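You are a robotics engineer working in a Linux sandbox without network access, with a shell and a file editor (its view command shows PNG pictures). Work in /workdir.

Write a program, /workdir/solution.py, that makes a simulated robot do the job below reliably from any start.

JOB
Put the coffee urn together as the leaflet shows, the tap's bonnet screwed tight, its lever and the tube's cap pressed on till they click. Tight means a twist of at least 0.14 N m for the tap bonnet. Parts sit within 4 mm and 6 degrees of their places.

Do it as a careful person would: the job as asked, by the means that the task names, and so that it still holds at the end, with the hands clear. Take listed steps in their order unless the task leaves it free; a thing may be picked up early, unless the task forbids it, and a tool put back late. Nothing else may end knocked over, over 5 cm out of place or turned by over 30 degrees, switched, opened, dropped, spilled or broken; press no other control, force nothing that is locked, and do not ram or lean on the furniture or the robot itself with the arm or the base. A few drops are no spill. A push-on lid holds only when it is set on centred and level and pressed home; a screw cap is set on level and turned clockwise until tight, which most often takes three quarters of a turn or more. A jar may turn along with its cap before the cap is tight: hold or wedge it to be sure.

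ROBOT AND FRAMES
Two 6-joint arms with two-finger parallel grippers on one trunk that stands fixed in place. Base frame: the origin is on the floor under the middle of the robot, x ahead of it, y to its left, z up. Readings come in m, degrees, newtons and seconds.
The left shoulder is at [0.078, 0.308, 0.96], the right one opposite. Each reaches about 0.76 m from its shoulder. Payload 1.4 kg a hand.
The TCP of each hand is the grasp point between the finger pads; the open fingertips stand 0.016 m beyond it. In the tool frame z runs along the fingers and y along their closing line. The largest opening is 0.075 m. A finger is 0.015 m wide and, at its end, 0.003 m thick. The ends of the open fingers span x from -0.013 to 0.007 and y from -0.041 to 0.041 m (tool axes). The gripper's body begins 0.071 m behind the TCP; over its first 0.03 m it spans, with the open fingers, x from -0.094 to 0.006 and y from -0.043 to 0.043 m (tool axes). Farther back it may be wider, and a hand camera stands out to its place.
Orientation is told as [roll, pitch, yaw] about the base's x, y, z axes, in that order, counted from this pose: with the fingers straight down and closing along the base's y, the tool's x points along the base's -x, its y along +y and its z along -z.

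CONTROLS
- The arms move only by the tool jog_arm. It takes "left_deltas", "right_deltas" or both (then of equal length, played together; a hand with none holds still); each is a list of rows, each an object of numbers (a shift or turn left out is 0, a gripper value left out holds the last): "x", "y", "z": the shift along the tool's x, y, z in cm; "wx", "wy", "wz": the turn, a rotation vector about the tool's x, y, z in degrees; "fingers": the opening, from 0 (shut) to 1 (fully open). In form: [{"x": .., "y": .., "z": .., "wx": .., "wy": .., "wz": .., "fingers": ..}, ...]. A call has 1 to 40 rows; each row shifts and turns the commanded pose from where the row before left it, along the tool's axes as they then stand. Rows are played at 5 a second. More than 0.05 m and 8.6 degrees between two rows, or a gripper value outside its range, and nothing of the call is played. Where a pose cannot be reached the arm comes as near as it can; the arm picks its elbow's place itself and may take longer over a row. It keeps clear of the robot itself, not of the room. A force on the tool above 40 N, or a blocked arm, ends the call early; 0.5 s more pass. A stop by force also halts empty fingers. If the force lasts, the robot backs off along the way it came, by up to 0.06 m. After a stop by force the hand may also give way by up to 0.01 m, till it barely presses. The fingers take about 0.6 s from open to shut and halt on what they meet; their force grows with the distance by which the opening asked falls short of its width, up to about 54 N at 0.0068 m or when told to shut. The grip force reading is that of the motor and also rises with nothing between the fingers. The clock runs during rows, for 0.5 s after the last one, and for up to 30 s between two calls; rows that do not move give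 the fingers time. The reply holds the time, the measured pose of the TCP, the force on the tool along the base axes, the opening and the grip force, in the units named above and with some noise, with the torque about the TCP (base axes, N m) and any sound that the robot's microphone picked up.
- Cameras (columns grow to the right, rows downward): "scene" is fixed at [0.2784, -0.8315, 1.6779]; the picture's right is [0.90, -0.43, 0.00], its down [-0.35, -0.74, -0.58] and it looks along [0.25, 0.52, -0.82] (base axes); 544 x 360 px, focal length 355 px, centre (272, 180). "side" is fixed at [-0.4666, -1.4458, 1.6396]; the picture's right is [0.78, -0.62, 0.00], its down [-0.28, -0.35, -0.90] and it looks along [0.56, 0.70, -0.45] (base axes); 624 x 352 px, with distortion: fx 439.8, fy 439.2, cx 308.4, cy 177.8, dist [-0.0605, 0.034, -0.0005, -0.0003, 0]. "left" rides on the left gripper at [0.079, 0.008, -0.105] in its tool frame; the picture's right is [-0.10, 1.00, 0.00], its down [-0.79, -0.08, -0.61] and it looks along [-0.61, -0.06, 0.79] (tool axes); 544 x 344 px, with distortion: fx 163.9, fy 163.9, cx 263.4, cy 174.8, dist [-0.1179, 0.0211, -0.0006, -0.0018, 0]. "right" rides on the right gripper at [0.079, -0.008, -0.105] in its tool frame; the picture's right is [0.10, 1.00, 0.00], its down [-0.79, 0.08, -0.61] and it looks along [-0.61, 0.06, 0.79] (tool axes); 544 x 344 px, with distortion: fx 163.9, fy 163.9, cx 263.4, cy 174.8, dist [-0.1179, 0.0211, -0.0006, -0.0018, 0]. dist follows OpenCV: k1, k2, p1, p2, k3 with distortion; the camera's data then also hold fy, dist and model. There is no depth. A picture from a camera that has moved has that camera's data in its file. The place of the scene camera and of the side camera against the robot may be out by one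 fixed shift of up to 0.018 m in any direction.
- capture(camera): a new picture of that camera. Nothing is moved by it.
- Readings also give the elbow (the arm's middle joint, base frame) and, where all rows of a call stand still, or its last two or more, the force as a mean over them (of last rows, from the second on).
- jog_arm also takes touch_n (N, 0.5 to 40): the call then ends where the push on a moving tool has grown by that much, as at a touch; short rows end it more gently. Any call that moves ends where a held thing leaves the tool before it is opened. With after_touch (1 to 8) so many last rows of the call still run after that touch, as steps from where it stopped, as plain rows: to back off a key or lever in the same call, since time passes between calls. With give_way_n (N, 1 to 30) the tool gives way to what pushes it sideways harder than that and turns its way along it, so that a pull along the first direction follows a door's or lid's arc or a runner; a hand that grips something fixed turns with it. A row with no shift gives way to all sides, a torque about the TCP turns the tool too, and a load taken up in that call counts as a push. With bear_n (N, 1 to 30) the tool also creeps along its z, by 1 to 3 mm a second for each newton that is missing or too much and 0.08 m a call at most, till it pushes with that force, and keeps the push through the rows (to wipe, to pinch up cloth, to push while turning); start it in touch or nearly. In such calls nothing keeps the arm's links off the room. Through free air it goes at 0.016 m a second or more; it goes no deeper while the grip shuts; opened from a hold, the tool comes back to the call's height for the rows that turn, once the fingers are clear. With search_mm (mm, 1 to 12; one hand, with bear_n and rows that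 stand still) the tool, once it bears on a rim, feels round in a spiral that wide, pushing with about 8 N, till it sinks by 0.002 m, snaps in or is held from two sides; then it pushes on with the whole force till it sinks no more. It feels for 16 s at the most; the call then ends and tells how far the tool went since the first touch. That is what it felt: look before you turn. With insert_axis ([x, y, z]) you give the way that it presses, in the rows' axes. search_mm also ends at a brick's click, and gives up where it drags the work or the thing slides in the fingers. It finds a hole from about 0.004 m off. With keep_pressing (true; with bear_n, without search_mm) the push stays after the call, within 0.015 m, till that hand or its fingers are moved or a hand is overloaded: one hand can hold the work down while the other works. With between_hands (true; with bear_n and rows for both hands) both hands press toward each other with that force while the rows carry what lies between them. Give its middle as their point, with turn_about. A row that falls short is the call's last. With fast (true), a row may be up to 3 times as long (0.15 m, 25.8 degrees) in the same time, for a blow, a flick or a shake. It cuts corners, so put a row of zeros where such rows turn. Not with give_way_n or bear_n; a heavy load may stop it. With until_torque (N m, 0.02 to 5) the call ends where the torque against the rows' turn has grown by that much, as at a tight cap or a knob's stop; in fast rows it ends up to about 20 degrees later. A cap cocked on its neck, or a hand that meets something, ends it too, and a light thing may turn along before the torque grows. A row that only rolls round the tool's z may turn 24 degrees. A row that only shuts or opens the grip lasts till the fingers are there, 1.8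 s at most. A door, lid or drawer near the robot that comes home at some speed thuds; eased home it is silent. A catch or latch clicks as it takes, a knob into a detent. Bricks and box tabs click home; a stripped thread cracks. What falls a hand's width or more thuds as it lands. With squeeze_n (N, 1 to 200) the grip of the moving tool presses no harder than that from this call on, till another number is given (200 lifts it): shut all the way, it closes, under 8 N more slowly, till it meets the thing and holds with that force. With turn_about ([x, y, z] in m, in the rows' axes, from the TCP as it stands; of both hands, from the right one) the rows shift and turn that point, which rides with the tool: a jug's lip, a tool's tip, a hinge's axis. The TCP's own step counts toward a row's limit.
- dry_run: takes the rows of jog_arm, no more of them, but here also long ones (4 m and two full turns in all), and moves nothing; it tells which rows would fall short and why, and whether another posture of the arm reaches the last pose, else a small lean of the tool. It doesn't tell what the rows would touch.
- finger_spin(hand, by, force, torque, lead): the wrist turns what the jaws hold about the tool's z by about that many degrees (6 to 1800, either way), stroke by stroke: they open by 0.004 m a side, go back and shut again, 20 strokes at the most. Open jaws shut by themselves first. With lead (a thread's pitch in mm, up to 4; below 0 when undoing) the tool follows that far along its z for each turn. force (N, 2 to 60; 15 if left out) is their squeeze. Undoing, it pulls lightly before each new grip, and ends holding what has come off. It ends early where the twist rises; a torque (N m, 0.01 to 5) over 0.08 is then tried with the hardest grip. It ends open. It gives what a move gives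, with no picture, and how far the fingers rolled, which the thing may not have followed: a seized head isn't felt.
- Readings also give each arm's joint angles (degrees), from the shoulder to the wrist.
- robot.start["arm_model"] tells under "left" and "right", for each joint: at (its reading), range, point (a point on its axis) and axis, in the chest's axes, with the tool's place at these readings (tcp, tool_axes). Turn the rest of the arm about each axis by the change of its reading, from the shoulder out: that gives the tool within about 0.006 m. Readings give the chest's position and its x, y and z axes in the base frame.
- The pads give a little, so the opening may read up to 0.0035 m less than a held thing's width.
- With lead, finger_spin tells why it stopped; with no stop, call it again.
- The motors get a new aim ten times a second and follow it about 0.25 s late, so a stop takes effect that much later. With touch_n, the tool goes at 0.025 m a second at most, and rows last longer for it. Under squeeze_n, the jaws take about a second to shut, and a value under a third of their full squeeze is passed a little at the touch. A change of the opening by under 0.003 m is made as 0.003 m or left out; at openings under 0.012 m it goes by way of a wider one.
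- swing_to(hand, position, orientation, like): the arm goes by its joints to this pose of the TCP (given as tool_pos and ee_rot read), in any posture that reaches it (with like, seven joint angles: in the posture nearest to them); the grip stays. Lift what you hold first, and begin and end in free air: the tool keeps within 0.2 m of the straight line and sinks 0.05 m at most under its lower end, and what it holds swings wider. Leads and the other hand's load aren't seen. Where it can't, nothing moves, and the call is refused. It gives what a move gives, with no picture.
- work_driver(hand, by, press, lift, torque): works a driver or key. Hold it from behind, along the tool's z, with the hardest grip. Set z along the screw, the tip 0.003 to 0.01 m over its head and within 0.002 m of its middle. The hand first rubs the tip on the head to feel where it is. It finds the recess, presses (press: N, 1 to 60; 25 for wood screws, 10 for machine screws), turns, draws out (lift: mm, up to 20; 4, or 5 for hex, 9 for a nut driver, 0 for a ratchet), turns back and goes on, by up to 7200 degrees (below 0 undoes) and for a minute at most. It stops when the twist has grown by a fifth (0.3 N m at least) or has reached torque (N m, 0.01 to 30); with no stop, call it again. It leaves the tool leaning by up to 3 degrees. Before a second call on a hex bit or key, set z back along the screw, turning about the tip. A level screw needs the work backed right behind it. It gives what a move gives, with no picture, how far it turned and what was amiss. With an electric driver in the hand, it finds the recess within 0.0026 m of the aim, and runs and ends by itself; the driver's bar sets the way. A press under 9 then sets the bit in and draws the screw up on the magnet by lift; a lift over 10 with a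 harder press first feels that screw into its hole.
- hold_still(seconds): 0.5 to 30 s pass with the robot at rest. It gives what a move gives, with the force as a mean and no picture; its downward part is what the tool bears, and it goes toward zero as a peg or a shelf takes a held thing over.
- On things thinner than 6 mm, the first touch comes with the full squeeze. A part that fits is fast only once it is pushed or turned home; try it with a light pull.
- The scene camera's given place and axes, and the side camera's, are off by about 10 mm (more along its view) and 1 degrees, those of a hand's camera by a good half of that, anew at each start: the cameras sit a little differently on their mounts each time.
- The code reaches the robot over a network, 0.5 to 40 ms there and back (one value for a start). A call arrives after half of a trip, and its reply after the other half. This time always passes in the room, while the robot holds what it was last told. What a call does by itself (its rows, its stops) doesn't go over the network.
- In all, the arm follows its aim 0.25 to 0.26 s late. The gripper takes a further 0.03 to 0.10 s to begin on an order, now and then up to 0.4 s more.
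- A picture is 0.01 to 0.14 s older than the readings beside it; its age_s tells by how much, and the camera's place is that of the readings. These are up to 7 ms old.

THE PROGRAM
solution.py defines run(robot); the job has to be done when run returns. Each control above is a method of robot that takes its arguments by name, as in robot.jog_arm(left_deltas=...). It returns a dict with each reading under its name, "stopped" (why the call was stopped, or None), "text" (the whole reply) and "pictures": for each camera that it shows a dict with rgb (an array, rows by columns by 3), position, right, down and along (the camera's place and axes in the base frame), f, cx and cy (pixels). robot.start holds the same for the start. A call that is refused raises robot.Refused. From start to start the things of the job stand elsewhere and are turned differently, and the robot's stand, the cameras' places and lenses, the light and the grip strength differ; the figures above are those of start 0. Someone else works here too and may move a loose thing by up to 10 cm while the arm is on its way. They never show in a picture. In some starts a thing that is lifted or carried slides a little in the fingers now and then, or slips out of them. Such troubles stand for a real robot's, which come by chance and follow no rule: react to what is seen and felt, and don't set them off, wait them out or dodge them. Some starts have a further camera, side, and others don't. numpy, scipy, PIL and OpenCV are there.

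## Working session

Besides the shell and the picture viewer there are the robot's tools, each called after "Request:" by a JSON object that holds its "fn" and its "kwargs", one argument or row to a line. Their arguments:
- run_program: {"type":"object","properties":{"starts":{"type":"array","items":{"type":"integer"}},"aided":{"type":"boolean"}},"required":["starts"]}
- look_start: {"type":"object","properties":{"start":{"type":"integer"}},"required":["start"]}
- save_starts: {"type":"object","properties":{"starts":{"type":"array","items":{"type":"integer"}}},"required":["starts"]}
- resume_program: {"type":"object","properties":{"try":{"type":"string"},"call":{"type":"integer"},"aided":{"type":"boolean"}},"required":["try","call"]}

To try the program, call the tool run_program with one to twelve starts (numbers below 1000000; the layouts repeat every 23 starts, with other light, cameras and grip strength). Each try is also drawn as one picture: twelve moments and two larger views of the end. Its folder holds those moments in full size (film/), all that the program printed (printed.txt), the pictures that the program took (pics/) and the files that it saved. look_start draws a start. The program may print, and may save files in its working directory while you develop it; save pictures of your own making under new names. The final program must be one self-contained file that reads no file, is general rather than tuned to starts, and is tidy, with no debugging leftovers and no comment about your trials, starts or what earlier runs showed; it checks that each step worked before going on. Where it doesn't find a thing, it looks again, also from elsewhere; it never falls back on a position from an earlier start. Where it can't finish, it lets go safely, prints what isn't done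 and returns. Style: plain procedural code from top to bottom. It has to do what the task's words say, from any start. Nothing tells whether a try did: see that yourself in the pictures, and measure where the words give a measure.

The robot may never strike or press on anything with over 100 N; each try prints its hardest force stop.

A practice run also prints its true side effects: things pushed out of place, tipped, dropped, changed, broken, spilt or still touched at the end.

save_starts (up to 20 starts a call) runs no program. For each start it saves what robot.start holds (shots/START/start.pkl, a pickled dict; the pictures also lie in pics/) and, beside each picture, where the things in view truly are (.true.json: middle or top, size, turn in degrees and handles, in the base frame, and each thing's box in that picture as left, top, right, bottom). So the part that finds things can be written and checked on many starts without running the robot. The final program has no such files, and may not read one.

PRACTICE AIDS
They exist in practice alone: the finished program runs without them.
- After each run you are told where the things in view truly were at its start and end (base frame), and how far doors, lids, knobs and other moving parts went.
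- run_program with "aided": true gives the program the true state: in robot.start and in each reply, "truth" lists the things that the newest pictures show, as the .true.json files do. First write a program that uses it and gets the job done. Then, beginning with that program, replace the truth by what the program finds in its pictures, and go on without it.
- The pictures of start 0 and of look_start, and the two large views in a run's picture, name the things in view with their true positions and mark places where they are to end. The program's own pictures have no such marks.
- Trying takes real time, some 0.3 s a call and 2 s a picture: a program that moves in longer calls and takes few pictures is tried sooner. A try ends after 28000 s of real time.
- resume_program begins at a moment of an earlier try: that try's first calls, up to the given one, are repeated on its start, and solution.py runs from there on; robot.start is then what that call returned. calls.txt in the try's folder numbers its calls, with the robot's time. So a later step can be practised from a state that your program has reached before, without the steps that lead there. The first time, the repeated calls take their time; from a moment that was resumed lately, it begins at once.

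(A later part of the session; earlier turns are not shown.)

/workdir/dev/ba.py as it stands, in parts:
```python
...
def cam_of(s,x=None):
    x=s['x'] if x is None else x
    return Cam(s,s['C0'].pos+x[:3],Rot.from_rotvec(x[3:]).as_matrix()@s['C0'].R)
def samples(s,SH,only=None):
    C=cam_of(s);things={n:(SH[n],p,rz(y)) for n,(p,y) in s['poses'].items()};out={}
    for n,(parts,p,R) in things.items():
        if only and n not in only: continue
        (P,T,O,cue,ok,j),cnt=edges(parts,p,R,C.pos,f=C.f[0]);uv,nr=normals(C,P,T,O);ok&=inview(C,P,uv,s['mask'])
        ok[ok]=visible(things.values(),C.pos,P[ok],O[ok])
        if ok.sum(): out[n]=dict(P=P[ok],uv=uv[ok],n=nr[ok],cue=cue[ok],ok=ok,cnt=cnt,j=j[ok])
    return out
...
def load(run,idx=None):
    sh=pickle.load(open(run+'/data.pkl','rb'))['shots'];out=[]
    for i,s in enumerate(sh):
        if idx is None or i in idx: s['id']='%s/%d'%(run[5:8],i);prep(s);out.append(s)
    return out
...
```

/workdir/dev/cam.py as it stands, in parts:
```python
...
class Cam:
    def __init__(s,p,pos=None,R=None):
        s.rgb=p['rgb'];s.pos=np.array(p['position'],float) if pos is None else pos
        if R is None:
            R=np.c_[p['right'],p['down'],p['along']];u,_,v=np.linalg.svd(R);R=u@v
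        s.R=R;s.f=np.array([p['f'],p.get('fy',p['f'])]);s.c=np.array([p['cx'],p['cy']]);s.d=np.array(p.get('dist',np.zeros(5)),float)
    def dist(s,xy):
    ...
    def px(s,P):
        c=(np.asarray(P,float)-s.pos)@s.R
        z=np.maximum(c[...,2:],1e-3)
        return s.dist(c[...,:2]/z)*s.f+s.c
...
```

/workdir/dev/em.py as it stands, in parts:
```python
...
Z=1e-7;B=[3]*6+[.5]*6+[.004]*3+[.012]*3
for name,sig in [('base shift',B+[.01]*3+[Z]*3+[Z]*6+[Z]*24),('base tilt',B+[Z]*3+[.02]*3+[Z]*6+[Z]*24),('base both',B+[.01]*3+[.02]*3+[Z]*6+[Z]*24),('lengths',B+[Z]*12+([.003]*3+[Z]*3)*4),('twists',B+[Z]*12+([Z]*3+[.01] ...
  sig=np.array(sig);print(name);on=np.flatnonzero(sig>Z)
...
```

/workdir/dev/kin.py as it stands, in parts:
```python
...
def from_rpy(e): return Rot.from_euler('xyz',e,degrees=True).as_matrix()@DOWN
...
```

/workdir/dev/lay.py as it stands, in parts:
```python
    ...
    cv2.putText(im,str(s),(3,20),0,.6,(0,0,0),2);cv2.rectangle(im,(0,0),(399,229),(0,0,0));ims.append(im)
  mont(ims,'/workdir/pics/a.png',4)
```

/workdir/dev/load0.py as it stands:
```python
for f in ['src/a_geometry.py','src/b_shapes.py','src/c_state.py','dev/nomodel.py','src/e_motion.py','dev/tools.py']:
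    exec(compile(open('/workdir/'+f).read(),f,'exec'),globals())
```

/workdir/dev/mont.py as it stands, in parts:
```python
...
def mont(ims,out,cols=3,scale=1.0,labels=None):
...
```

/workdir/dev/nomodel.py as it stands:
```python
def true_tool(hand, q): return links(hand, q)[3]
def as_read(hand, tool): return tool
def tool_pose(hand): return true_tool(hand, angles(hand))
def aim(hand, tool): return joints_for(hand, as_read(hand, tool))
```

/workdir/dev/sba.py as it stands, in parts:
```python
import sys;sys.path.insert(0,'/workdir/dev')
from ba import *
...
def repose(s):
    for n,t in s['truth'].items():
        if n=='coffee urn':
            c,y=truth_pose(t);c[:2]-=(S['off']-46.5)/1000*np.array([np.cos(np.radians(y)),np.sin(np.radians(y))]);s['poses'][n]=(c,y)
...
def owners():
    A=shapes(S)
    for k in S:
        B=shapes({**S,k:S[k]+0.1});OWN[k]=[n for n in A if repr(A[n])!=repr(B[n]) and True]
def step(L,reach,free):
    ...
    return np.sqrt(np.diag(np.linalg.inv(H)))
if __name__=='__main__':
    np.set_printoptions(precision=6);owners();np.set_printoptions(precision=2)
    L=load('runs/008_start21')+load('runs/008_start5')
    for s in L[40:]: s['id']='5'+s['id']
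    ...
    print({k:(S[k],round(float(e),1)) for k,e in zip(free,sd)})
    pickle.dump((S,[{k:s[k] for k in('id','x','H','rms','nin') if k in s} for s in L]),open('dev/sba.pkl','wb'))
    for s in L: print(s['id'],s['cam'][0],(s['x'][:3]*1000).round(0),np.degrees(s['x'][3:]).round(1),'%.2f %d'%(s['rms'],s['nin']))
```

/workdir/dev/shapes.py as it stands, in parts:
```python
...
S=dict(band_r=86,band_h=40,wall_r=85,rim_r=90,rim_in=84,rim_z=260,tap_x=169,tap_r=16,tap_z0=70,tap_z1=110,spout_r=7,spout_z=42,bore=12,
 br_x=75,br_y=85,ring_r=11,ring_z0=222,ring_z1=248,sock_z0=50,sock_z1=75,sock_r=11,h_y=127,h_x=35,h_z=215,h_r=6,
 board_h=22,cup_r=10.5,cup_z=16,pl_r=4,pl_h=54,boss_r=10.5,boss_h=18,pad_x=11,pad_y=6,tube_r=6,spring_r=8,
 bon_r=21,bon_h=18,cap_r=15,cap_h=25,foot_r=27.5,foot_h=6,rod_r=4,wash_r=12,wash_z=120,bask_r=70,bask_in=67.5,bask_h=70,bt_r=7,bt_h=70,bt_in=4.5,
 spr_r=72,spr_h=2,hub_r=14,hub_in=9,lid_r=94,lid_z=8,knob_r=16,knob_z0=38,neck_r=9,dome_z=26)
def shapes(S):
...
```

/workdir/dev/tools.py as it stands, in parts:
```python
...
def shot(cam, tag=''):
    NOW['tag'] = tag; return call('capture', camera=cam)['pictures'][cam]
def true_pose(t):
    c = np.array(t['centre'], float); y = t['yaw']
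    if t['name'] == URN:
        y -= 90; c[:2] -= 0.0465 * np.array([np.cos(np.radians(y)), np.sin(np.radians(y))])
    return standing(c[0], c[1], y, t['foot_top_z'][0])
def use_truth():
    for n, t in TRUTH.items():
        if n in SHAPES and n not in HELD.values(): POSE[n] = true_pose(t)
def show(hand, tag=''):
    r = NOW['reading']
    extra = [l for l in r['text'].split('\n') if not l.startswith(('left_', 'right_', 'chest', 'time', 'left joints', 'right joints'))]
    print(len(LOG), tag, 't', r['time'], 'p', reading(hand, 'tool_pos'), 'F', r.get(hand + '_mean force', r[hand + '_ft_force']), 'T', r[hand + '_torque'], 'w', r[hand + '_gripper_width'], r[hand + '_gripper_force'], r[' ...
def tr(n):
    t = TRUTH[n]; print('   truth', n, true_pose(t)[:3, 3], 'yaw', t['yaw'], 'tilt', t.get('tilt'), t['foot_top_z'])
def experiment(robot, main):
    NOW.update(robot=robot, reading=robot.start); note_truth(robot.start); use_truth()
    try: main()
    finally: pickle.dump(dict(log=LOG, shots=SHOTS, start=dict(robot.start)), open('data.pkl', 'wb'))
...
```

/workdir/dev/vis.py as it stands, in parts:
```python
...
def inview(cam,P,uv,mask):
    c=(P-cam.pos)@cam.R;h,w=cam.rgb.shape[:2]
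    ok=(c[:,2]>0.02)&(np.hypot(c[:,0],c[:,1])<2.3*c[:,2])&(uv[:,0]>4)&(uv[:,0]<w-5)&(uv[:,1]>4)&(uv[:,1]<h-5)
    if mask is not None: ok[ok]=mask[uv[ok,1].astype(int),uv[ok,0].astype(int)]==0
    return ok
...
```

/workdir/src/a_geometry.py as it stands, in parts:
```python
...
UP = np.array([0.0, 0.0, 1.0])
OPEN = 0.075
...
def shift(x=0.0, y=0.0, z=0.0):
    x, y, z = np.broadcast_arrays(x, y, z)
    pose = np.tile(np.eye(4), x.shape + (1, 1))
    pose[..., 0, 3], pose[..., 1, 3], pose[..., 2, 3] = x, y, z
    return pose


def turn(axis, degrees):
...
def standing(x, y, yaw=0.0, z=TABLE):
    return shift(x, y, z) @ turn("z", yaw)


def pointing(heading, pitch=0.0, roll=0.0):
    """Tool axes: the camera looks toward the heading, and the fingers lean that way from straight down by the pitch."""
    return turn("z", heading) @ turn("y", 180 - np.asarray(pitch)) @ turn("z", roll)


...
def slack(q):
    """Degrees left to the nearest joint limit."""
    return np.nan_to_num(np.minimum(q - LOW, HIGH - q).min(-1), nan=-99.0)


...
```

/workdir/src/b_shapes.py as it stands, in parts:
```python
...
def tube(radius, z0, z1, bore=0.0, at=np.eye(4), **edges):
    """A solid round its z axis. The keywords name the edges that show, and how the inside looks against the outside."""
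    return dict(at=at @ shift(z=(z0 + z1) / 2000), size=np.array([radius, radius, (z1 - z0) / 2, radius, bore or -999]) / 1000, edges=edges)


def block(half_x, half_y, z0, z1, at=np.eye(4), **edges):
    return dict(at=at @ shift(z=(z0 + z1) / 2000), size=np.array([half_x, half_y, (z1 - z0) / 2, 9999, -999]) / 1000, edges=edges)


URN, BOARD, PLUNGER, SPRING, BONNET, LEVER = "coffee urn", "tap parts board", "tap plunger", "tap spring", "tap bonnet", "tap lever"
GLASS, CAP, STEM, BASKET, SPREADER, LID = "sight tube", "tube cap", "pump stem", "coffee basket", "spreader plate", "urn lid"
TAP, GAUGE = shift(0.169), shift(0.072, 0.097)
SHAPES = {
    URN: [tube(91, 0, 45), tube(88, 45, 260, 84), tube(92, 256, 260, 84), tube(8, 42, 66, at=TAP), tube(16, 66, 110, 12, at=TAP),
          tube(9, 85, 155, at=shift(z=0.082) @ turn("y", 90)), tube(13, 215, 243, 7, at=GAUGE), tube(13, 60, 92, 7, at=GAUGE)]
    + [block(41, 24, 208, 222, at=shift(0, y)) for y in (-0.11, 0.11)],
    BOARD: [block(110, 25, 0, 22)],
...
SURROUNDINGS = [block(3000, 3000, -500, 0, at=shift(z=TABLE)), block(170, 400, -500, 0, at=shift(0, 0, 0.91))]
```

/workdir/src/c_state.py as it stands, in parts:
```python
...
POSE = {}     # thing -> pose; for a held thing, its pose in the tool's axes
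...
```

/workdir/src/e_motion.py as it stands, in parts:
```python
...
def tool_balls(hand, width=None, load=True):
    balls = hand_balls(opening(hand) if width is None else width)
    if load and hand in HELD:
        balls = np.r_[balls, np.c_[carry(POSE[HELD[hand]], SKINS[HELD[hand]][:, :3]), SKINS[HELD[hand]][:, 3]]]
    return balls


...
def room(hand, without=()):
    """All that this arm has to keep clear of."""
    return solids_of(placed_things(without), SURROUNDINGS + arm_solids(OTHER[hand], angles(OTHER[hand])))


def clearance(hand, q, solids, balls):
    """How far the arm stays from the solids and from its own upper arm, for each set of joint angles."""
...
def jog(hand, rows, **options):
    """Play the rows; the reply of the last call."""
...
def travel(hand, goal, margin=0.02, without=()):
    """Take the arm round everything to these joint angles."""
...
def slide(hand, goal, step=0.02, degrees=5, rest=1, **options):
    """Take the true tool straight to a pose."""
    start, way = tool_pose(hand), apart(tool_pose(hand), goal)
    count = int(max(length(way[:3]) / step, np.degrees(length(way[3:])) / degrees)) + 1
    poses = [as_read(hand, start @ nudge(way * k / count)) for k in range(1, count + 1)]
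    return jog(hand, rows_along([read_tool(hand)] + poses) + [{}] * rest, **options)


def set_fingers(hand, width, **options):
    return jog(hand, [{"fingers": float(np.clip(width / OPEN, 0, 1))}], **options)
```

```bash
cd /workdir; cat > dev/zoom.py <<'E'
import sys;sys.path.insert(0,'/workdir/dev')
from sba import *
S0,F=pickle.load(open('dev/sba.pkl','rb'));S.update(S0)
L=load('runs/008_start21')+load('runs/008_start5')
for s,f in zip(L,F): s.update(f);repose(s)
SH=shapes(S);U='coffee urn'
def crop(s,n,p,half,dots=True):
    C=cam_of(s);c,y=s['poses'][n];P=c+rz(y)@np.array(p)/1000
    z=(P-C.pos);d=np.linalg.norm(z);z/=d;up=np.array([0,0,1.]);x=np.cross(z,up);x/=np.linalg.norm(x);yv=np.cross(z,x)
    g=np.linspace(-half,half,320)/1000;Q=P+g[None,:,None]*x+g[:,None,None]*yv;uv=C.px(Q).astype(np.float32)
    im=cv2.remap(np.clip((s['rgb']/255.)**0.7*255,0,255).astype(np.uint8),uv[...,0],uv[...,1],cv2.INTER_CUBIC)
    if dots:
      for m in samples(s,SH).values():
        v=m['P']-C.pos;k=d/(v@z);u=np.c_[v@x*k,v@yv*k]*1000/half*159.5+159.5
        for a in u[k>0]: cv2.circle(im,tuple(np.clip(a*16,-1e5,1e5).astype(int)),16,(255,0,255),-1,16,4)
    return im
def best(n,p,k,lo=0,hi=90):
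    out=[]
    for s in L:
        if s['rms']>0.7 or n not in s['poses']: continue
        C=cam_of(s);c,y=s['poses'][n];P=(c+rz(y)@np.array(p)/1000)[None];uv=C.px(P);v=C.pos-P[0];el=np.degrees(np.arcsin(v[2]/np.linalg.norm(v)))
        if inview(C,P,uv,s['mask'])[0] and lo<el<hi and 20<uv[0,1]: out.append((np.linalg.norm(v)*(1.3 if s['id'].startswith('008') and s['cam']=='left' else 1),s['id'],s))
    return [o[2] for o in sorted(out,key=lambda o:o[0])[:k]]
if __name__=='__main__':
    ims=[]
    for n,p,half,k in [(U,(165,0,85),55,3),(U,(70,99,230),35,3),(U,(70,99,80),35,2),(U,(0,0,30),130,2),('urn lid',(0,0,25),100,2),('coffee basket',(0,0,45),85,2),('spreader plate',(0,0,8),80,1),('pump stem',(0,0,10),45,2),('pump stem',(0,0,150),55,1),('tap plunger',(0,0,25),38,2),('tap spring',(0,0,8),22,1),('tap lever',(0,0,25),35,2),('tap bonnet',(0,0,8),30,1),('sight tube',(0,0,15),30,1)]:
        for s in best(n,p,k): ims.append(crop(s,n,p,half))
    mont(ims,'pics/a.png',5)
E
python3 dev/zoom.py
```

```text
(no output)
```

View /workdir/pics/a.png

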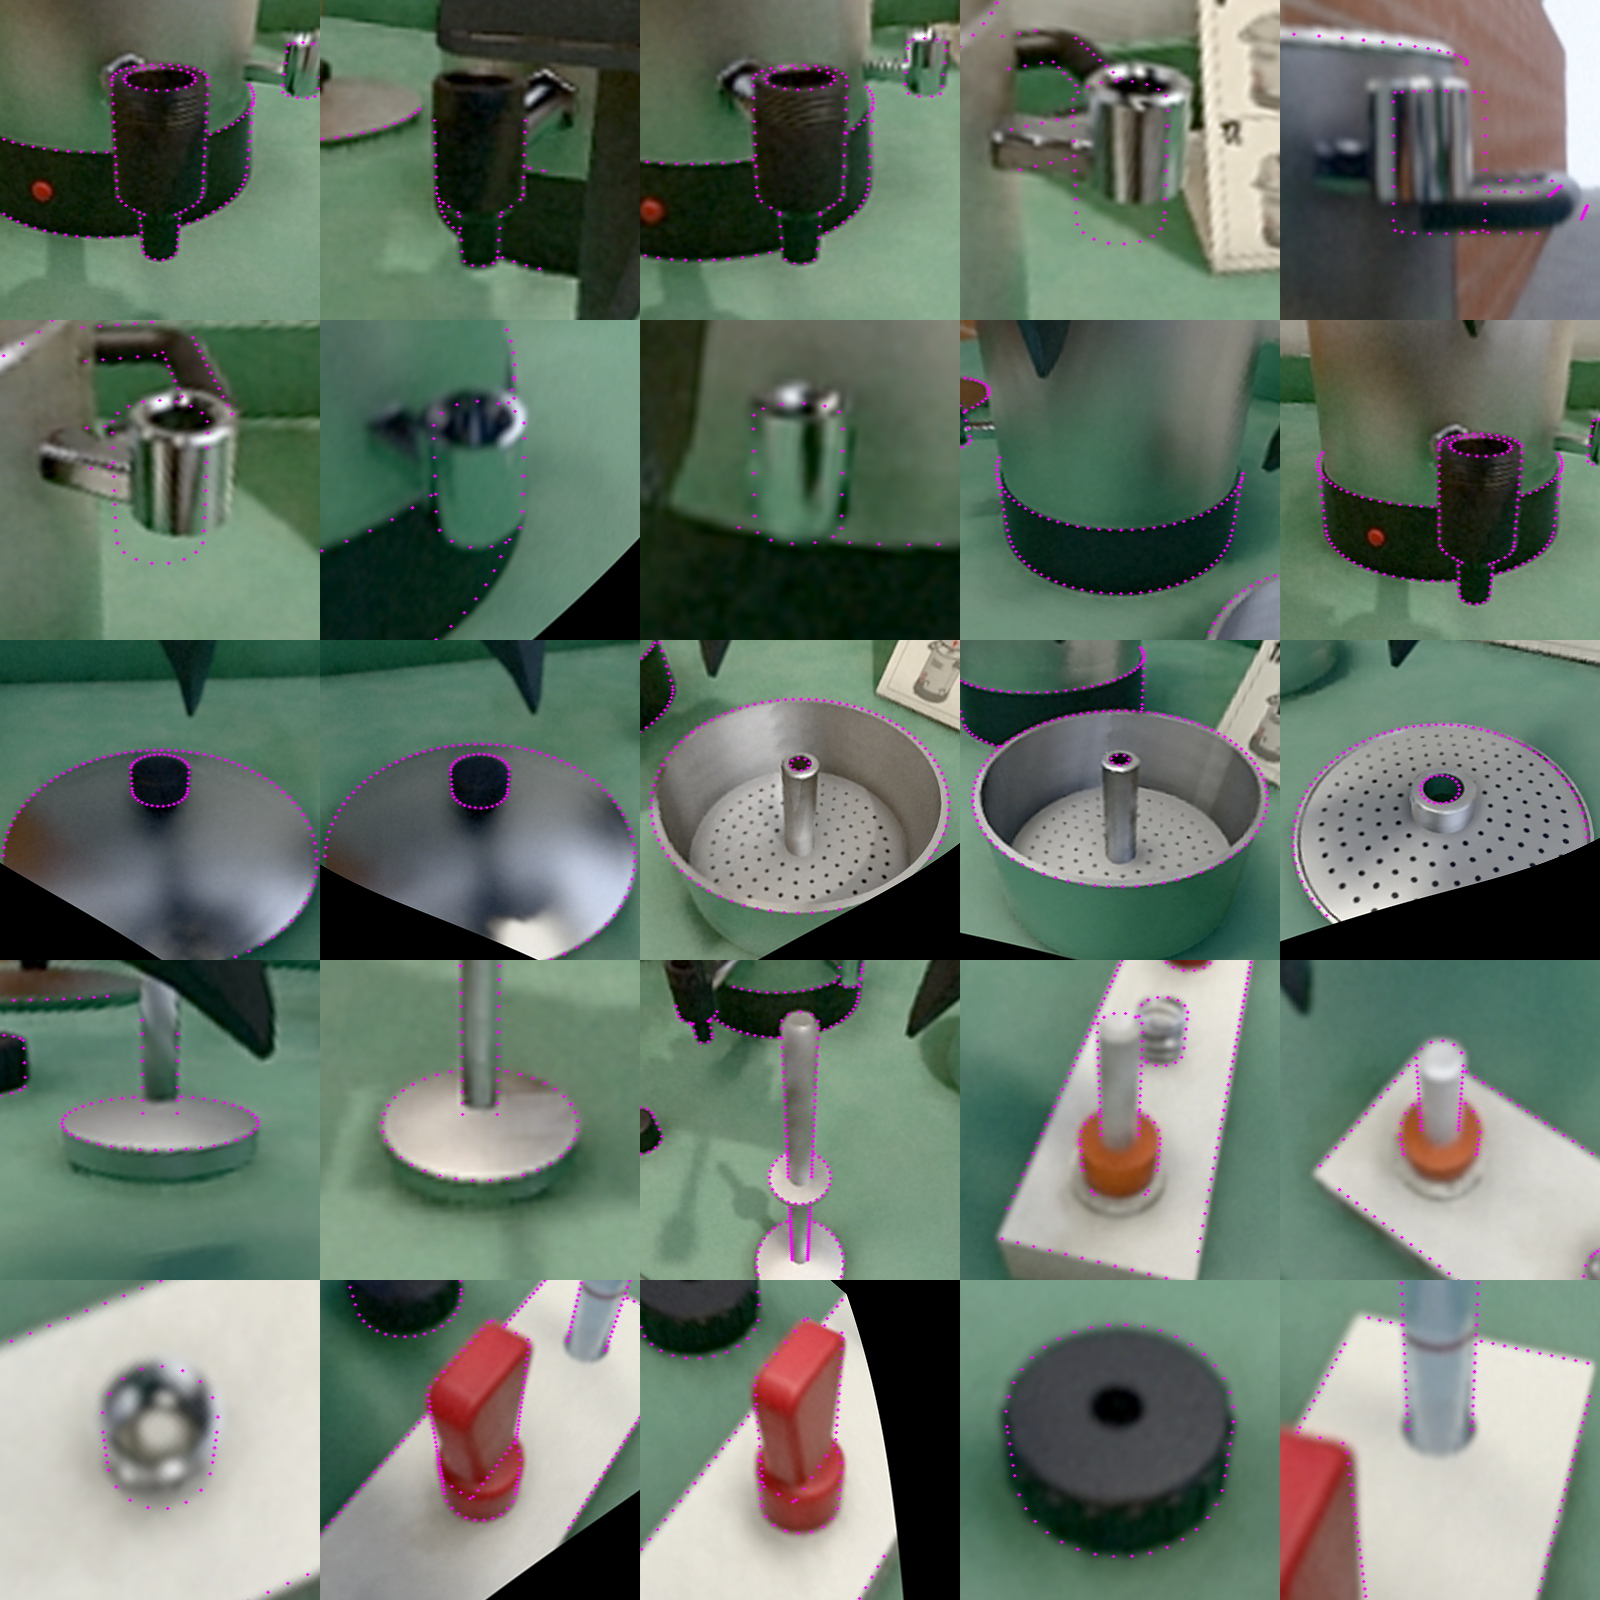

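```bash
cd /workdir; sed -i "s/s.c=np.array(\[p\['cx'\],p\['cy'\]\])/s.c=np.array([p['cx'],p['cy']])-0.5/" dev/cam.py; cat > dev/sba2.py <<'E'
import sys;sys.path.insert(0,'/workdir/dev')
from sba import *
S0,F=pickle.load(open('dev/sba.pkl','rb'));S.update(S0)
S.update(br_x=74,br_y=96,ring_z0=222,ring_z1=246,ring_r=10.5,h_y=127,h_x=33,h_z=218,h_r=6,sock_z0=70,sock_z1=96)
np.set_printoptions(precision=6);owners();np.set_printoptions(precision=2)
L=load('runs/008_start21')+load('runs/008_start5')
for s,f in zip(L,F): s.update(f);repose(s)
G=[s for s in L if s['rms']<0.8]
free=list(S)
for reach in(5,4,4,3,3,3,2.5,2.5): sd=step(G,reach,free)
print({k:S[k] for k,e in zip(free,sd) if e<2})
pickle.dump((S,[{k:s[k] for k in('id','x','H','rms','nin') if k in s} for s in L]),open('dev/sba.pkl','wb'))
E
python3 dev/sba2.py; cat > dev/t2.py <<'E'
import sys;sys.path.insert(0,'/workdir/dev')
from zoom import *
ims=[]
for n,p,half,k in [(U,(74,96,230),40,6),(U,(74,96,80),35,3),(U,(0,127,218),55,3),(U,(0,-127,218),55,3)]:
    for s in best(n,p,k): ims.append(crop(s,n,p,half))
mont(ims,'pics/a.png',5)
E
python3 dev/t2.py
```

```text
rms 0.8606780533582685 step 1.8671250684368275
rms 0.627927809495141 step 1.0078892932306613
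rms 0.6038599193999789 step 0.5230923946640901
rms 0.514919629604186 step 0.35819490122538034
rms 0.5075163940914168 step 0.21025844897022486
rms 0.5034712777126862 step 0.16653772444554538
rms 0.4615387541444981 step 0.16858156830281076
rms 0.45810985884290034 step 0.21135309981569478
{'band_r': 93.37, 'band_h': 52.92, 'rim_r': 91.71, 'rim_z': 260.87, 'tap_x': 164.77, 'tap_r': 15.26, 'tap_z0': 72.84, 'tap_z1': 114.16, 'spout_r': 6.52, 'spout_z': 46.41, 'bore': 11.15, 'br_x': 71.72, 'br_y': 98.67, 'ring_r': 9.0, 'ring_z0': 222.68, 'ring_z1': 245.59, 'sock_z0': 70.2, 'sock_z1': 95.82, 'sock_r': 9.5, 'h_y': 122.99, 'h_x': 30.69, 'h_z': 215.16, 'h_r': 5.14, 'board_h': 22.37, 'cup_r': 9.85, 'cup_z': 18.66, 'pl_r': 4.58, 'pl_h': 53.07, 'boss_r': 9.61, 'boss_h': 15.42, 'pad_x': 9.39, 'pad_y': 4.16, 'tube_r': 5.92, 'spring_r': 7.63, 'bon_r': 20.41, 'bon_h': 17.73, 'cap_r': 14.61, 'cap_h': 23.79, 'foot_r': 27.4, 'foot_h': 10.15, 'rod_r': 4.9, 'wash_r': 12.94, 'wash_z': 112.63, 'bask_r': 70.65, 'bask_h': 62.68, 'bt_h': 70.67, 'bt_in': 5.23, 'spr_r': 71.63, 'spr_h': 3.76, 'hub_in': 9.15, 'lid_r': 94.33, 'lid_z': 11.59, 'knob_r': 16.92, 'knob_z0': 33.41, 'off': 41.84}
```

View /workdir/pics/a.png

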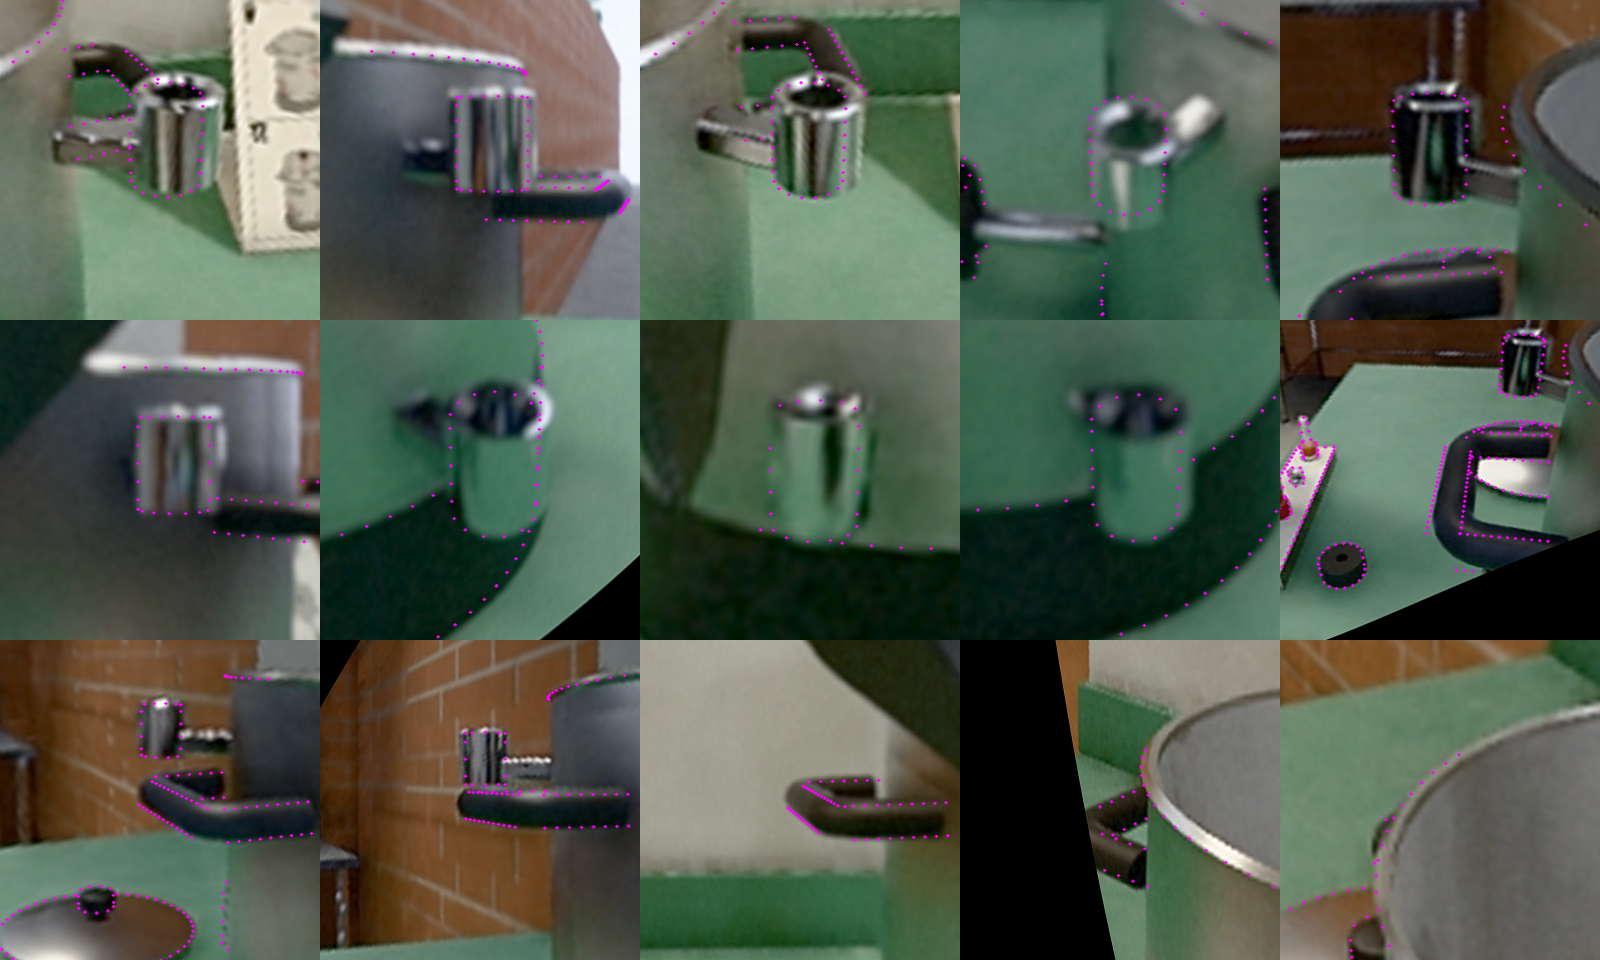

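```bash
cd /workdir; sed -i 's/0.0465 \* np.array/0.04184 * np.array/' dev/tools.py; python3 - <<'E'
s=open('src/b_shapes.py').read()
s=s.replace('shift(0.169), shift(0.072, 0.097)','shift(0.165), shift(0.0705, 0.1)').replace('tube(91, 0, 45)','tube(93.4, 0, 53)').replace('tube(8, 42, 66, at=TAP), tube(16, 66, 110, 12, at=TAP)','tube(7, 46, 70, at=TAP), tube(15.3, 70, 114, 11, at=TAP)').replace('tube(13, 215, 243, 7, at=GAUGE), tube(13, 60, 92, 7, at=GAUGE)','tube(11, 222, 247, 7, at=GAUGE), tube(11, 70, 97, 7, at=GAUGE)').replace('block(41, 24, 208, 222, at=shift(0, y)) for y in (-0.11, 0.11)','block(37, 22, 209, 221, at=shift(0, y)) for y in (-0.107, 0.107)')
open('src/b_shapes.py','w').write(s)
E
cat > solution.py <<'E'
exec(open('/workdir/dev/load0.py').read())
def run(robot): experiment(robot, main)
def st(h,tag):
    show(h,tag); shot('scene',tag); use_truth(); tr(URN)
def by(h,d,**k): slide(h, shift(*d) @ tool_pose(h), **{'step':0.006,'rest':3,**k})
def main():
    SURROUNDINGS.append(block(150, 260, 0, 280, at=standing(0.9, -0.55)))
    h='right'
    G=POSE[URN]@TAP@shift(z=0.098)@pointing(205,25)
    print(aim(h,G),clearance(h,aim(h,G),room(h),tool_balls(h)))
    travel(h,aim(h,shift(z=0.05)@G)); slide(h,G,rest=3); st(h,'open')
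    set_fingers(h,0); jog(h,[{}]*3); st(h,'shut')
    d=POSE[URN][:3,0]
    for i in range(3): by(h,d*0.015); st(h,'pull')
    by(h,-d*0.02); st(h,'push')
    for i in range(3): by(h,UP*0.008); st(h,'lift')
    for i in range(5): by(h,-UP*0.008); st(h,'down')
    by(h,UP*0.012); st(h,'up')
    for i in range(3):
        U=POSE[URN]; slide(h,U@turn('z',-10)@np.linalg.inv(U)@tool_pose(h),step=0.008,rest=3); st(h,'arc')
    set_fingers(h,OPEN); by(h,UP*0.06,step=0.02); st(h,'free')
    # left hand on the handle
    h='left'
    best=None
    for hd in range(-180,180,10):
      for pitch in range(0,80,10):
        G=POSE[URN]@shift(0,-0.123,0.217)@pointing(hd,pitch)
        q=aim(h,G)
        if hd%180==0 and slack(q)>1: print(hd,pitch,q,clearance(h,q,room(h,[URN]),tool_balls(h,0.04)))
E
```

```text
(no output)
```

Request:
{"fn": "run_program", "kwargs": {
  "starts": [21],
  "aided": true
}}

```text
start 21: the program ran to its end; ended at 36 s after 41 calls; force stops 0; side effects: urn is still touched; picture: runs/009_start21/film.png
truly, at the start (base frame, m): coffee urn middle [0.583, -0.102, 0.87], turned -83.0 degrees; tap plunger middle [0.366, 0.252, 0.789], turned -89.0 degrees; tap spring middle [0.367, 0.197, 0.77], turned -89.0 degrees; sight tube middle [0.369, 0.082, 0.831], turned -89.0 degrees; pump stem middle [0.344, -0.273, 0.835], turned 27.0 degrees; coffee basket middle [0.604, -0.374, 0.775], turned -91.0 degrees; spreader plate middle [0.429, -0.541, 0.748], turned -81.0 degrees; urn lid middle [0.651, 0.167, 0.764], turned 89.0 degrees; tap bonnet middle [0.457, 0.359, 0.749], turned -88.0 degrees; tap lever middle [0.368, 0.139, 0.788], turned -89.0 degrees; tube cap middle [0.373, -0.11, 0.752], turned 47.0 degrees; tap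 parts board middle [0.367, 0.167, 0.756], turned -89.0 degrees
truly, at the end (base frame, m): coffee urn middle [0.538, -0.101, 0.87], turned -109.0 degrees; tap plunger middle [0.366, 0.252, 0.789], turned -89.0 degrees; tap spring middle [0.367, 0.197, 0.77], turned -89.0 degrees; sight tube middle [0.369, 0.082, 0.831], turned -89.0 degrees; pump stem middle [0.344, -0.273, 0.835], turned 27.0 degrees; coffee basket middle [0.604, -0.374, 0.775], turned -91.0 degrees; spreader plate middle [0.429, -0.541, 0.748], turned -81.0 degrees; urn lid middle [0.651, 0.167, 0.764], turned 89.0 degrees; tap bonnet middle [0.457, 0.359, 0.749], turned -88.0 degrees; tap lever middle [0.368, 0.139, 0.788], turned -89.0 degrees; tube cap middle [0.373, -0.11, 0.752], turned 47.0 degrees; tap parts board middle [0.367, 0.167, 0.756], turned -89.0 degrees
 -0.1017  0.74  ] yaw -80.0 tilt 0 [0.74, 1.001]
17 lift t 16.4 p [ 0.4393 -0.1268  0.8472] F [4.52, 0.18, -11.46] T [-0.11, 0.12, -0.25] w 0.031 50.8 None []
   truth coffee urn [ 0.6042 -0.1007  0.739 ] yaw -80.0 tilt 1 [0.739, 1.007]
19 lift t 17.9 p [ 0.4414 -0.127   0.8553] F [5.08, 0.38, -11.86] T [-0.03, 0.12, -0.28] w 0.031 51.1 None []
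   truth coffee urn [ 0.6072 -0.0997  0.739 ] yaw -80.0 tilt 3 [0.739, 1.016]
21 down t 19.4 p [ 0.4401 -0.1275  0.8516] F [1.62, -0.88, -6.5] T [-0.08, -0.21, -0.29] w 0.031 51.5 None []
   truth coffee urn [ 0.6062 -0.1007  0.739 ] yaw -80.0 tilt 3 [0.739, 1.013]
23 down t 20.9 p [ 0.4369 -0.1285  0.8424] F [0.96, -0.99, -5.83] T [-0.16, -0.21, -0.28] w 0.031 51.1 None []
   truth coffee urn [ 0.6012 -0.1017  0.74  ] yaw -80.0 tilt 1 [0.74, 1.003]
25 down t 22.5 p [ 0.4359 -0.1298  0.8387] F [-0.18, -0.96, 8.37] T [-0.24, -0.11, -0.33] w 0.031 51.2 None []
   truth coffee urn [ 0.6002 -0.1027  0.74  ] yaw -80.0 tilt 0 [0.74, 1.0]
27 down t 24.0 p [ 0.4356 -0.1298  0.8368] F [-4.83, -3.44, 21.61] T [-0.15, -0.09, -0.37] w 0.031 51.3 None []
   truth coffee urn [ 0.6002 -0.1027  0.74  ] yaw -80.0 tilt 0 [0.74, 1.0]
29 down t 25.5 p [ 0.4343 -0.1304  0.8314] F [-8.57, -5.73, 31.46] T [-0.14, -0.29, -0.43] w 0.031 50.8 None []
   truth coffee urn [ 0.6002 -0.1027  0.74  ] yaw -80.0 tilt 0 [0.74, 1.0]
31 up t 27.2 p [ 0.4359 -0.1295  0.8371] F [-5.03, -4.33, 15.28] T [-0.13, -0.06, -0.33] w 0.031 51.4 None []
   truth coffee urn [ 0.6002 -0.1027  0.74  ] yaw -80.0 tilt 0 [0.74, 1.0]
33 arc t 29.1 p [ 0.4292 -0.113   0.837 ] F [-5.12, -12.23, 14.66] T [0.81, 0.0, -0.11] w 0.0313 51.0 None []
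   truth coffee urn [ 0.5967 -0.1071  0.74  ] yaw -86.0 tilt 0 [0.74, 1.0]
35 arc t 31.1 p [ 0.4217 -0.0883  0.837 ] F [-6.84, -12.06, 13.82] T [0.79, -0.07, -0.33] w 0.0316 50.9 None []
   truth coffee urn [ 0.5875 -0.1141  0.74  ] yaw -97.0 tilt 0 [0.74, 1.0]
37 arc t 33.0 p [ 0.4168 -0.0608  0.837 ] F [-9.11, -10.82, 9.69] T [0.81, -0.23, -0.45] w 0.0316 50.8 None []
   truth coffee urn [ 0.577  -0.1162  0.74  ] yaw -107.0 tilt 0 [0.74, 1.0]
40 free t 35.8 p [ 0.421  -0.0387  0.8933] F [-5.21, 0.45, -3.22] T [0.03, -0.34, -0.29] w 0.0745 0.2 None []
   truth coffee urn [ 0.5776 -0.1146  0.74  ] yaw -109.0 tilt 0 [0.74, 1.0]
-180 50 [29.8354 51.722  47.0062 31.7801 98.2798  7.0139] [-0.001]
-180 60 [30.3171 42.7419 69.7031  8.0446 99.7848  5.7143] [-0.0063]
-180 70 [ 30.7546  39.0407  84.181  -12.8283 101.0365   4.0708] [-0.0222]
```

```bash
cd /workdir; head -22 runs/009_start21/printed.txt | cut -c1-170
```

```text
[23.991  30.4791 99.9017 24.8336 86.6243 -7.267 ] [0.0165]
2 open t 4.0 p [ 0.4611 -0.1187  0.8381] F [-1.52, -0.04, 0.26] T [0.01, -0.01, -0.06] w 0.075 0.0 None []
   truth coffee urn [ 0.6245 -0.0969  0.74  ] yaw -83.0 tilt 0 [0.74, 1.0]
5 shut t 6.3 p [ 0.461  -0.1182  0.8376] F [-2.27, 0.68, 0.58] T [-0.28, -0.3, -0.05] w 0.0319 50.6 None []
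   truth coffee urn [ 0.6245 -0.0969  0.74  ] yaw -83.0 tilt 0 [0.74, 1.0]
7 pull t 8.0 p [ 0.458  -0.118   0.8381] F [5.5, 3.32, 0.17] T [-0.37, -0.23, -0.21] w 0.0315 51.0 None []
   truth coffee urn [ 0.6234 -0.0972  0.74  ] yaw -82.0 tilt 0 [0.74, 1.0]
9 pull t 9.7 p [ 0.4498 -0.1219  0.8386] F [8.62, 0.8, -1.57] T [-0.03, -0.04, -0.18] w 0.0313 50.8 None []
   truth coffee urn [ 0.6163 -0.0985  0.74  ] yaw -81.0 tilt 0 [0.74, 1.0]
11 pull t 11.4 p [ 0.4351 -0.125   0.8392] F [8.92, 0.79, -3.88] T [0.07, -0.07, -0.25] w 0.031 50.8 None []
   truth coffee urn [ 0.6013 -0.1015  0.74  ] yaw -81.0 tilt 0 [0.74, 1.0]
13 push t 13.3 p [ 0.4374 -0.1282  0.838 ] F [-4.6, -1.74, 5.81] T [-0.27, -0.27, -0.29] w 0.031 51.0 None []
   truth coffee urn [ 0.6013 -0.1015  0.74  ] yaw -81.0 tilt 0 [0.74, 1.0]
15 lift t 14.9 p [ 0.4375 -0.1278  0.841 ] F [0.64, -0.48, -8.18] T [-0.17, -0.11, -0.17] w 0.031 50.8 None []
   truth coffee urn [ 0.6022 -0.1017  0.74  ] yaw -80.0 tilt 0 [0.74, 1.001]
17 lift t 16.4 p [ 0.4393 -0.1268  0.8472] F [4.52, 0.18, -11.46] T [-0.11, 0.12, -0.25] w 0.031 50.8 None []
   truth coffee urn [ 0.6042 -0.1007  0.739 ] yaw -80.0 tilt 1 [0.739, 1.007]
19 lift t 17.9 p [ 0.4414 -0.127   0.8553] F [5.08, 0.38, -11.86] T [-0.03, 0.12, -0.28] w 0.031 51.1 None []
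   truth coffee urn [ 0.6072 -0.0997  0.739 ] yaw -80.0 tilt 3 [0.739, 1.016]
21 down t 19.4 p [ 0.4401 -0.1275  0.8516] F [1.62, -0.88, -6.5] T [-0.08, -0.21, -0.29] w 0.031 51.5 None []
   truth coffee urn [ 0.6062 -0.1007  0.739 ] yaw -80.0 tilt 3 [0.739, 1.013]
23 down t 20.9 p [ 0.4369 -0.1285  0.8424] F [0.96, -0.99, -5.83] T [-0.16, -0.21, -0.28] w 0.031 51.1 None []
```

View /workdir/runs/009_start21/film.png

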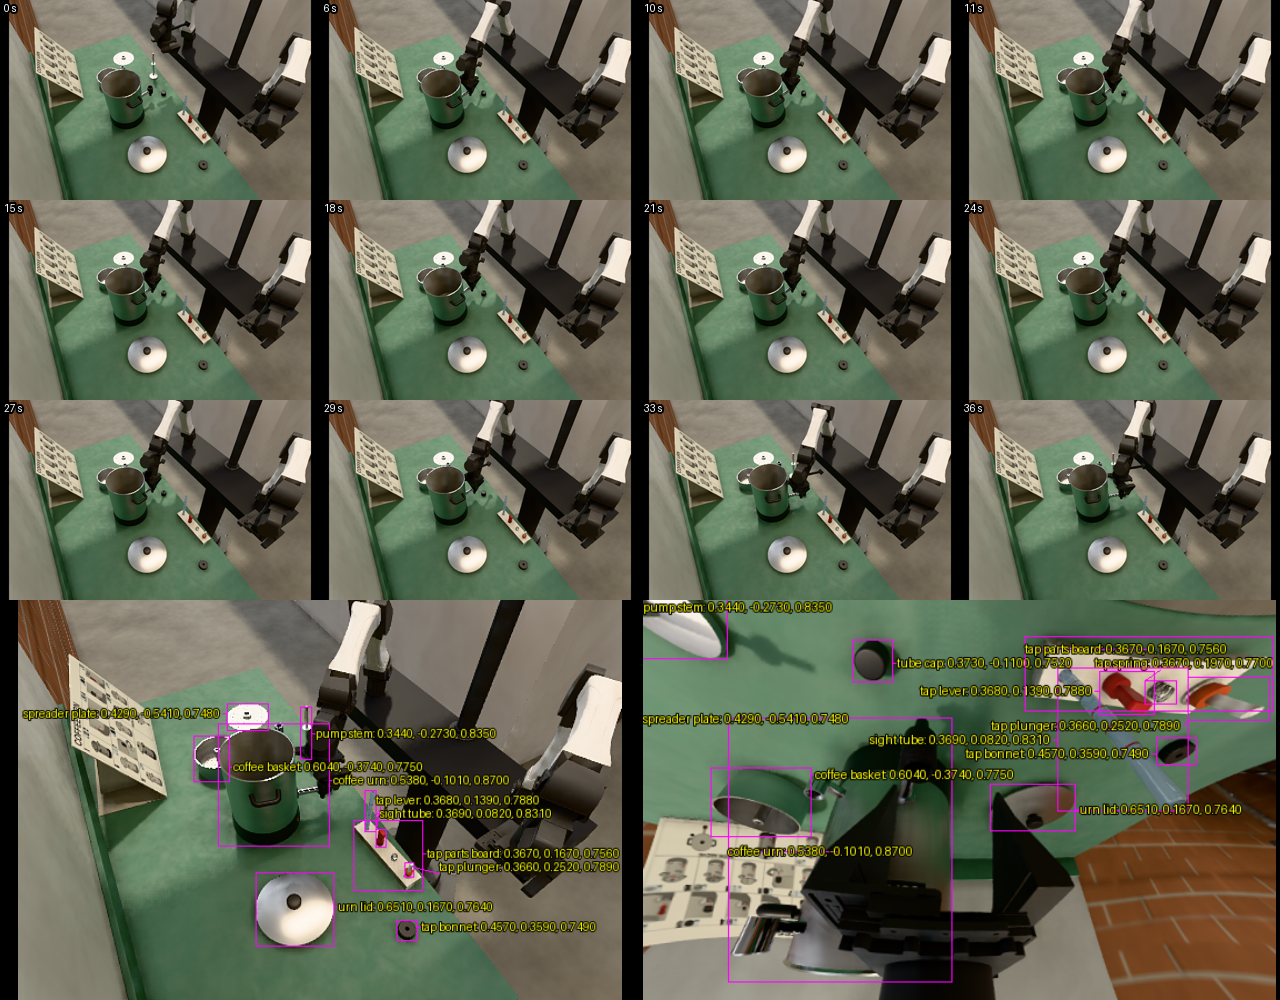

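```bash
cd /workdir; python3 - <<'E'
s=open('dev/em.py').read()
i=s.index("for name,sig in [('base shift'");j=s.index("\n",i)
s=s[:i]+"N=[3]*6+[Z]*6+[.004]*3+[.012]*3\nfor name,sig in [('base both',B+[.01]*3+[.02]*3+[Z]*6+[Z]*24),('no sag',N+[.01]*3+[.02]*3+[Z]*6+[Z]*24),('no base',B+[Z]*6+[Z]*6+[Z]*24)]:"+s[j:]
open('dev/em.py','w').write(s)
E
python3 dev/em.py; cat > dev/fing.py <<'E'
import pickle,numpy as np,cv2,sys
sys.path.insert(0,'/workdir/dev');from mont import mont;from cam import Cam;from kin import *
ims=[]
for h in('left','right'):
    for s in (0,1,2):
        d=pickle.load(open(f'/workdir/shots/{s}/start.pkl','rb'));p=d['pictures'][h];C=Cam(p);R=from_rpy(d[h+'_ee_rot']);t=np.array(d[h+'_tool_pos']);w=d[h+'_gripper_width']/2
        im=cv2.resize(np.clip((p['rgb'][130:300,130:410]/255.)**0.6*255,0,255).astype(np.uint8),None,fx=2,fy=2,interpolation=cv2.INTER_CUBIC)
        for sg in(-1,1):
            for a,b in[((-.005,w,.016),(-.06,w,-.055)),((.004,w+.003,.016),(.006,w+.012,-.02)),((.004,w,.016),(.006,w,-.06))]:
                P=np.linspace(a,b,10)*[1,sg,1]
                for u in C.px(P@R.T+t): cv2.circle(im,tuple(((u-130+.25)*32).astype(int)),14,(255,0,255),-1,16,4)
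        ims.append(im)
mont(ims,'/workdir/pics/a.png',3)
E
python3 dev/fing.py
```

```text
base both
l 19 cost 35 off [-0.3  0.5 -0.1 -1.2 -1.1  1.7] k [0.03 0.06 0.28 0.71 0.12] mount [-4.  2.  7.] base [-4.  2.  1.] [ 0.1 -1.   0. ] med [0.3 0.6 0.4] [0.04 0.07 0.11]
r 20 cost 53 off [-0.1 -0.7  0.5 -0.3 -0.9  3.7] k [0.05 0.07 0.41 0.35 0.02] mount [ 1. -4. -1.] base [ 2. -5.  0.] [-0.1 -0.5 -0. ] med [0.4 0.8 0.4] [0.1  0.09 0.13]
l 18 cost 47 off [ 0.5  0.6  0.1 -1.2  2.6  5.1] k [ 0.05 -0.    0.67  0.15  0.19] mount [ 2.  2. -5.] base [-3. -0. -0.] [-0.2 -1.4 -0.1] med [0.5 0.5 0.6] [0.06 0.11 0.16]
r 14 cost 34 off [-0.4 -0.3 -0.5  3.9 -1.9  1.8] k [0.03 0.11 0.1  1.05 0.07] mount [-0.  0. 12.] base [15. -3. -3.] [-0.4 -0.3 -0.1] med [0.5 0.6 0.4] [0.04 0.11 0.09]
no sag
l 19 cost 48 off [-0.3  1.   0.  -1.1 -1.2  1.7] k [0. 0. 0. 0. 0.] mount [-3.  3.  6.] base [-5.  2.  1.] [ 0.1 -1.   0. ] med [0.3 0.8 0.5] [0.12 0.11 0.11]
r 20 cost 70 off [-0.2 -0.2  0.6  0.  -1.   3.7] k [0. 0. 0. 0. 0.] mount [ 1. -2. -2.] base [ 1. -5. -2.] [-0.1 -0.4 -0. ] med [0.4 0.6 0.5] [0.09 0.15 0.1 ]
l 18 cost 71 off [ 0.6  1.3 -0.3 -0.8  2.5  5.1] k [0. 0. 0. 0. 0.] mount [ 1.  4. -7.] base [-4.  0. -3.] [-0.2 -1.5 -0.1] med [0.4 0.7 0.4] [0.07 0.15 0.17]
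r 14 cost 45 off [-0.4  0.1 -0.1  3.8 -1.8  1.8] k [0. 0. 0. 0. 0.] mount [-1.  1. 11.] base [15. -3. -2.] [-0.6 -0.1 -0.1] med [0.7 0.7 0.5] [0.1  0.08 0.11]
no base
l 19 cost 86 off [-0.5 -0.7 -0.1 -1.1 -1.   1.4] k [0.02 0.19 0.04 0.29 0.24] mount [-5.  4.  6.] base [0. 0. 0.] [0. 0. 0.] med [0.4 1.2 0.6] [0.28 0.07 0.1 ]
r 20 cost 88 off [-0.5 -0.8  0.5 -0.1 -0.8  3.2] k [0.03 0.03 0.54 0.31 0.05] mount [-1. -4. -1.] base [0. 0. 0.] [0. 0. 0.] med [1.3 0.8 0.6] [0.15 0.12 0.12]
l 18 cost 87 off [ 0.7 -1.1  1.3 -0.9  2.7  5.2] k [ 0.07 -0.2   0.95 -0.31  0.43] mount [ 1.  1. -6.] base [0. 0. 0.] [0. 0. 0.] med [0.7 0.6 0.5] [0.16 0.15 0.17]
r 14 cost 128 off [-1.3  1.8 -2.6  3.2 -1.8  0.8] k [-0.02  0.14  1.17  1.02  0.04] mount [-3.  2. 18.] base [0. 0. 0.] [0. 0. 0.] med [0.8 2.8 2.1] [0.19 0.24 0.15]
```

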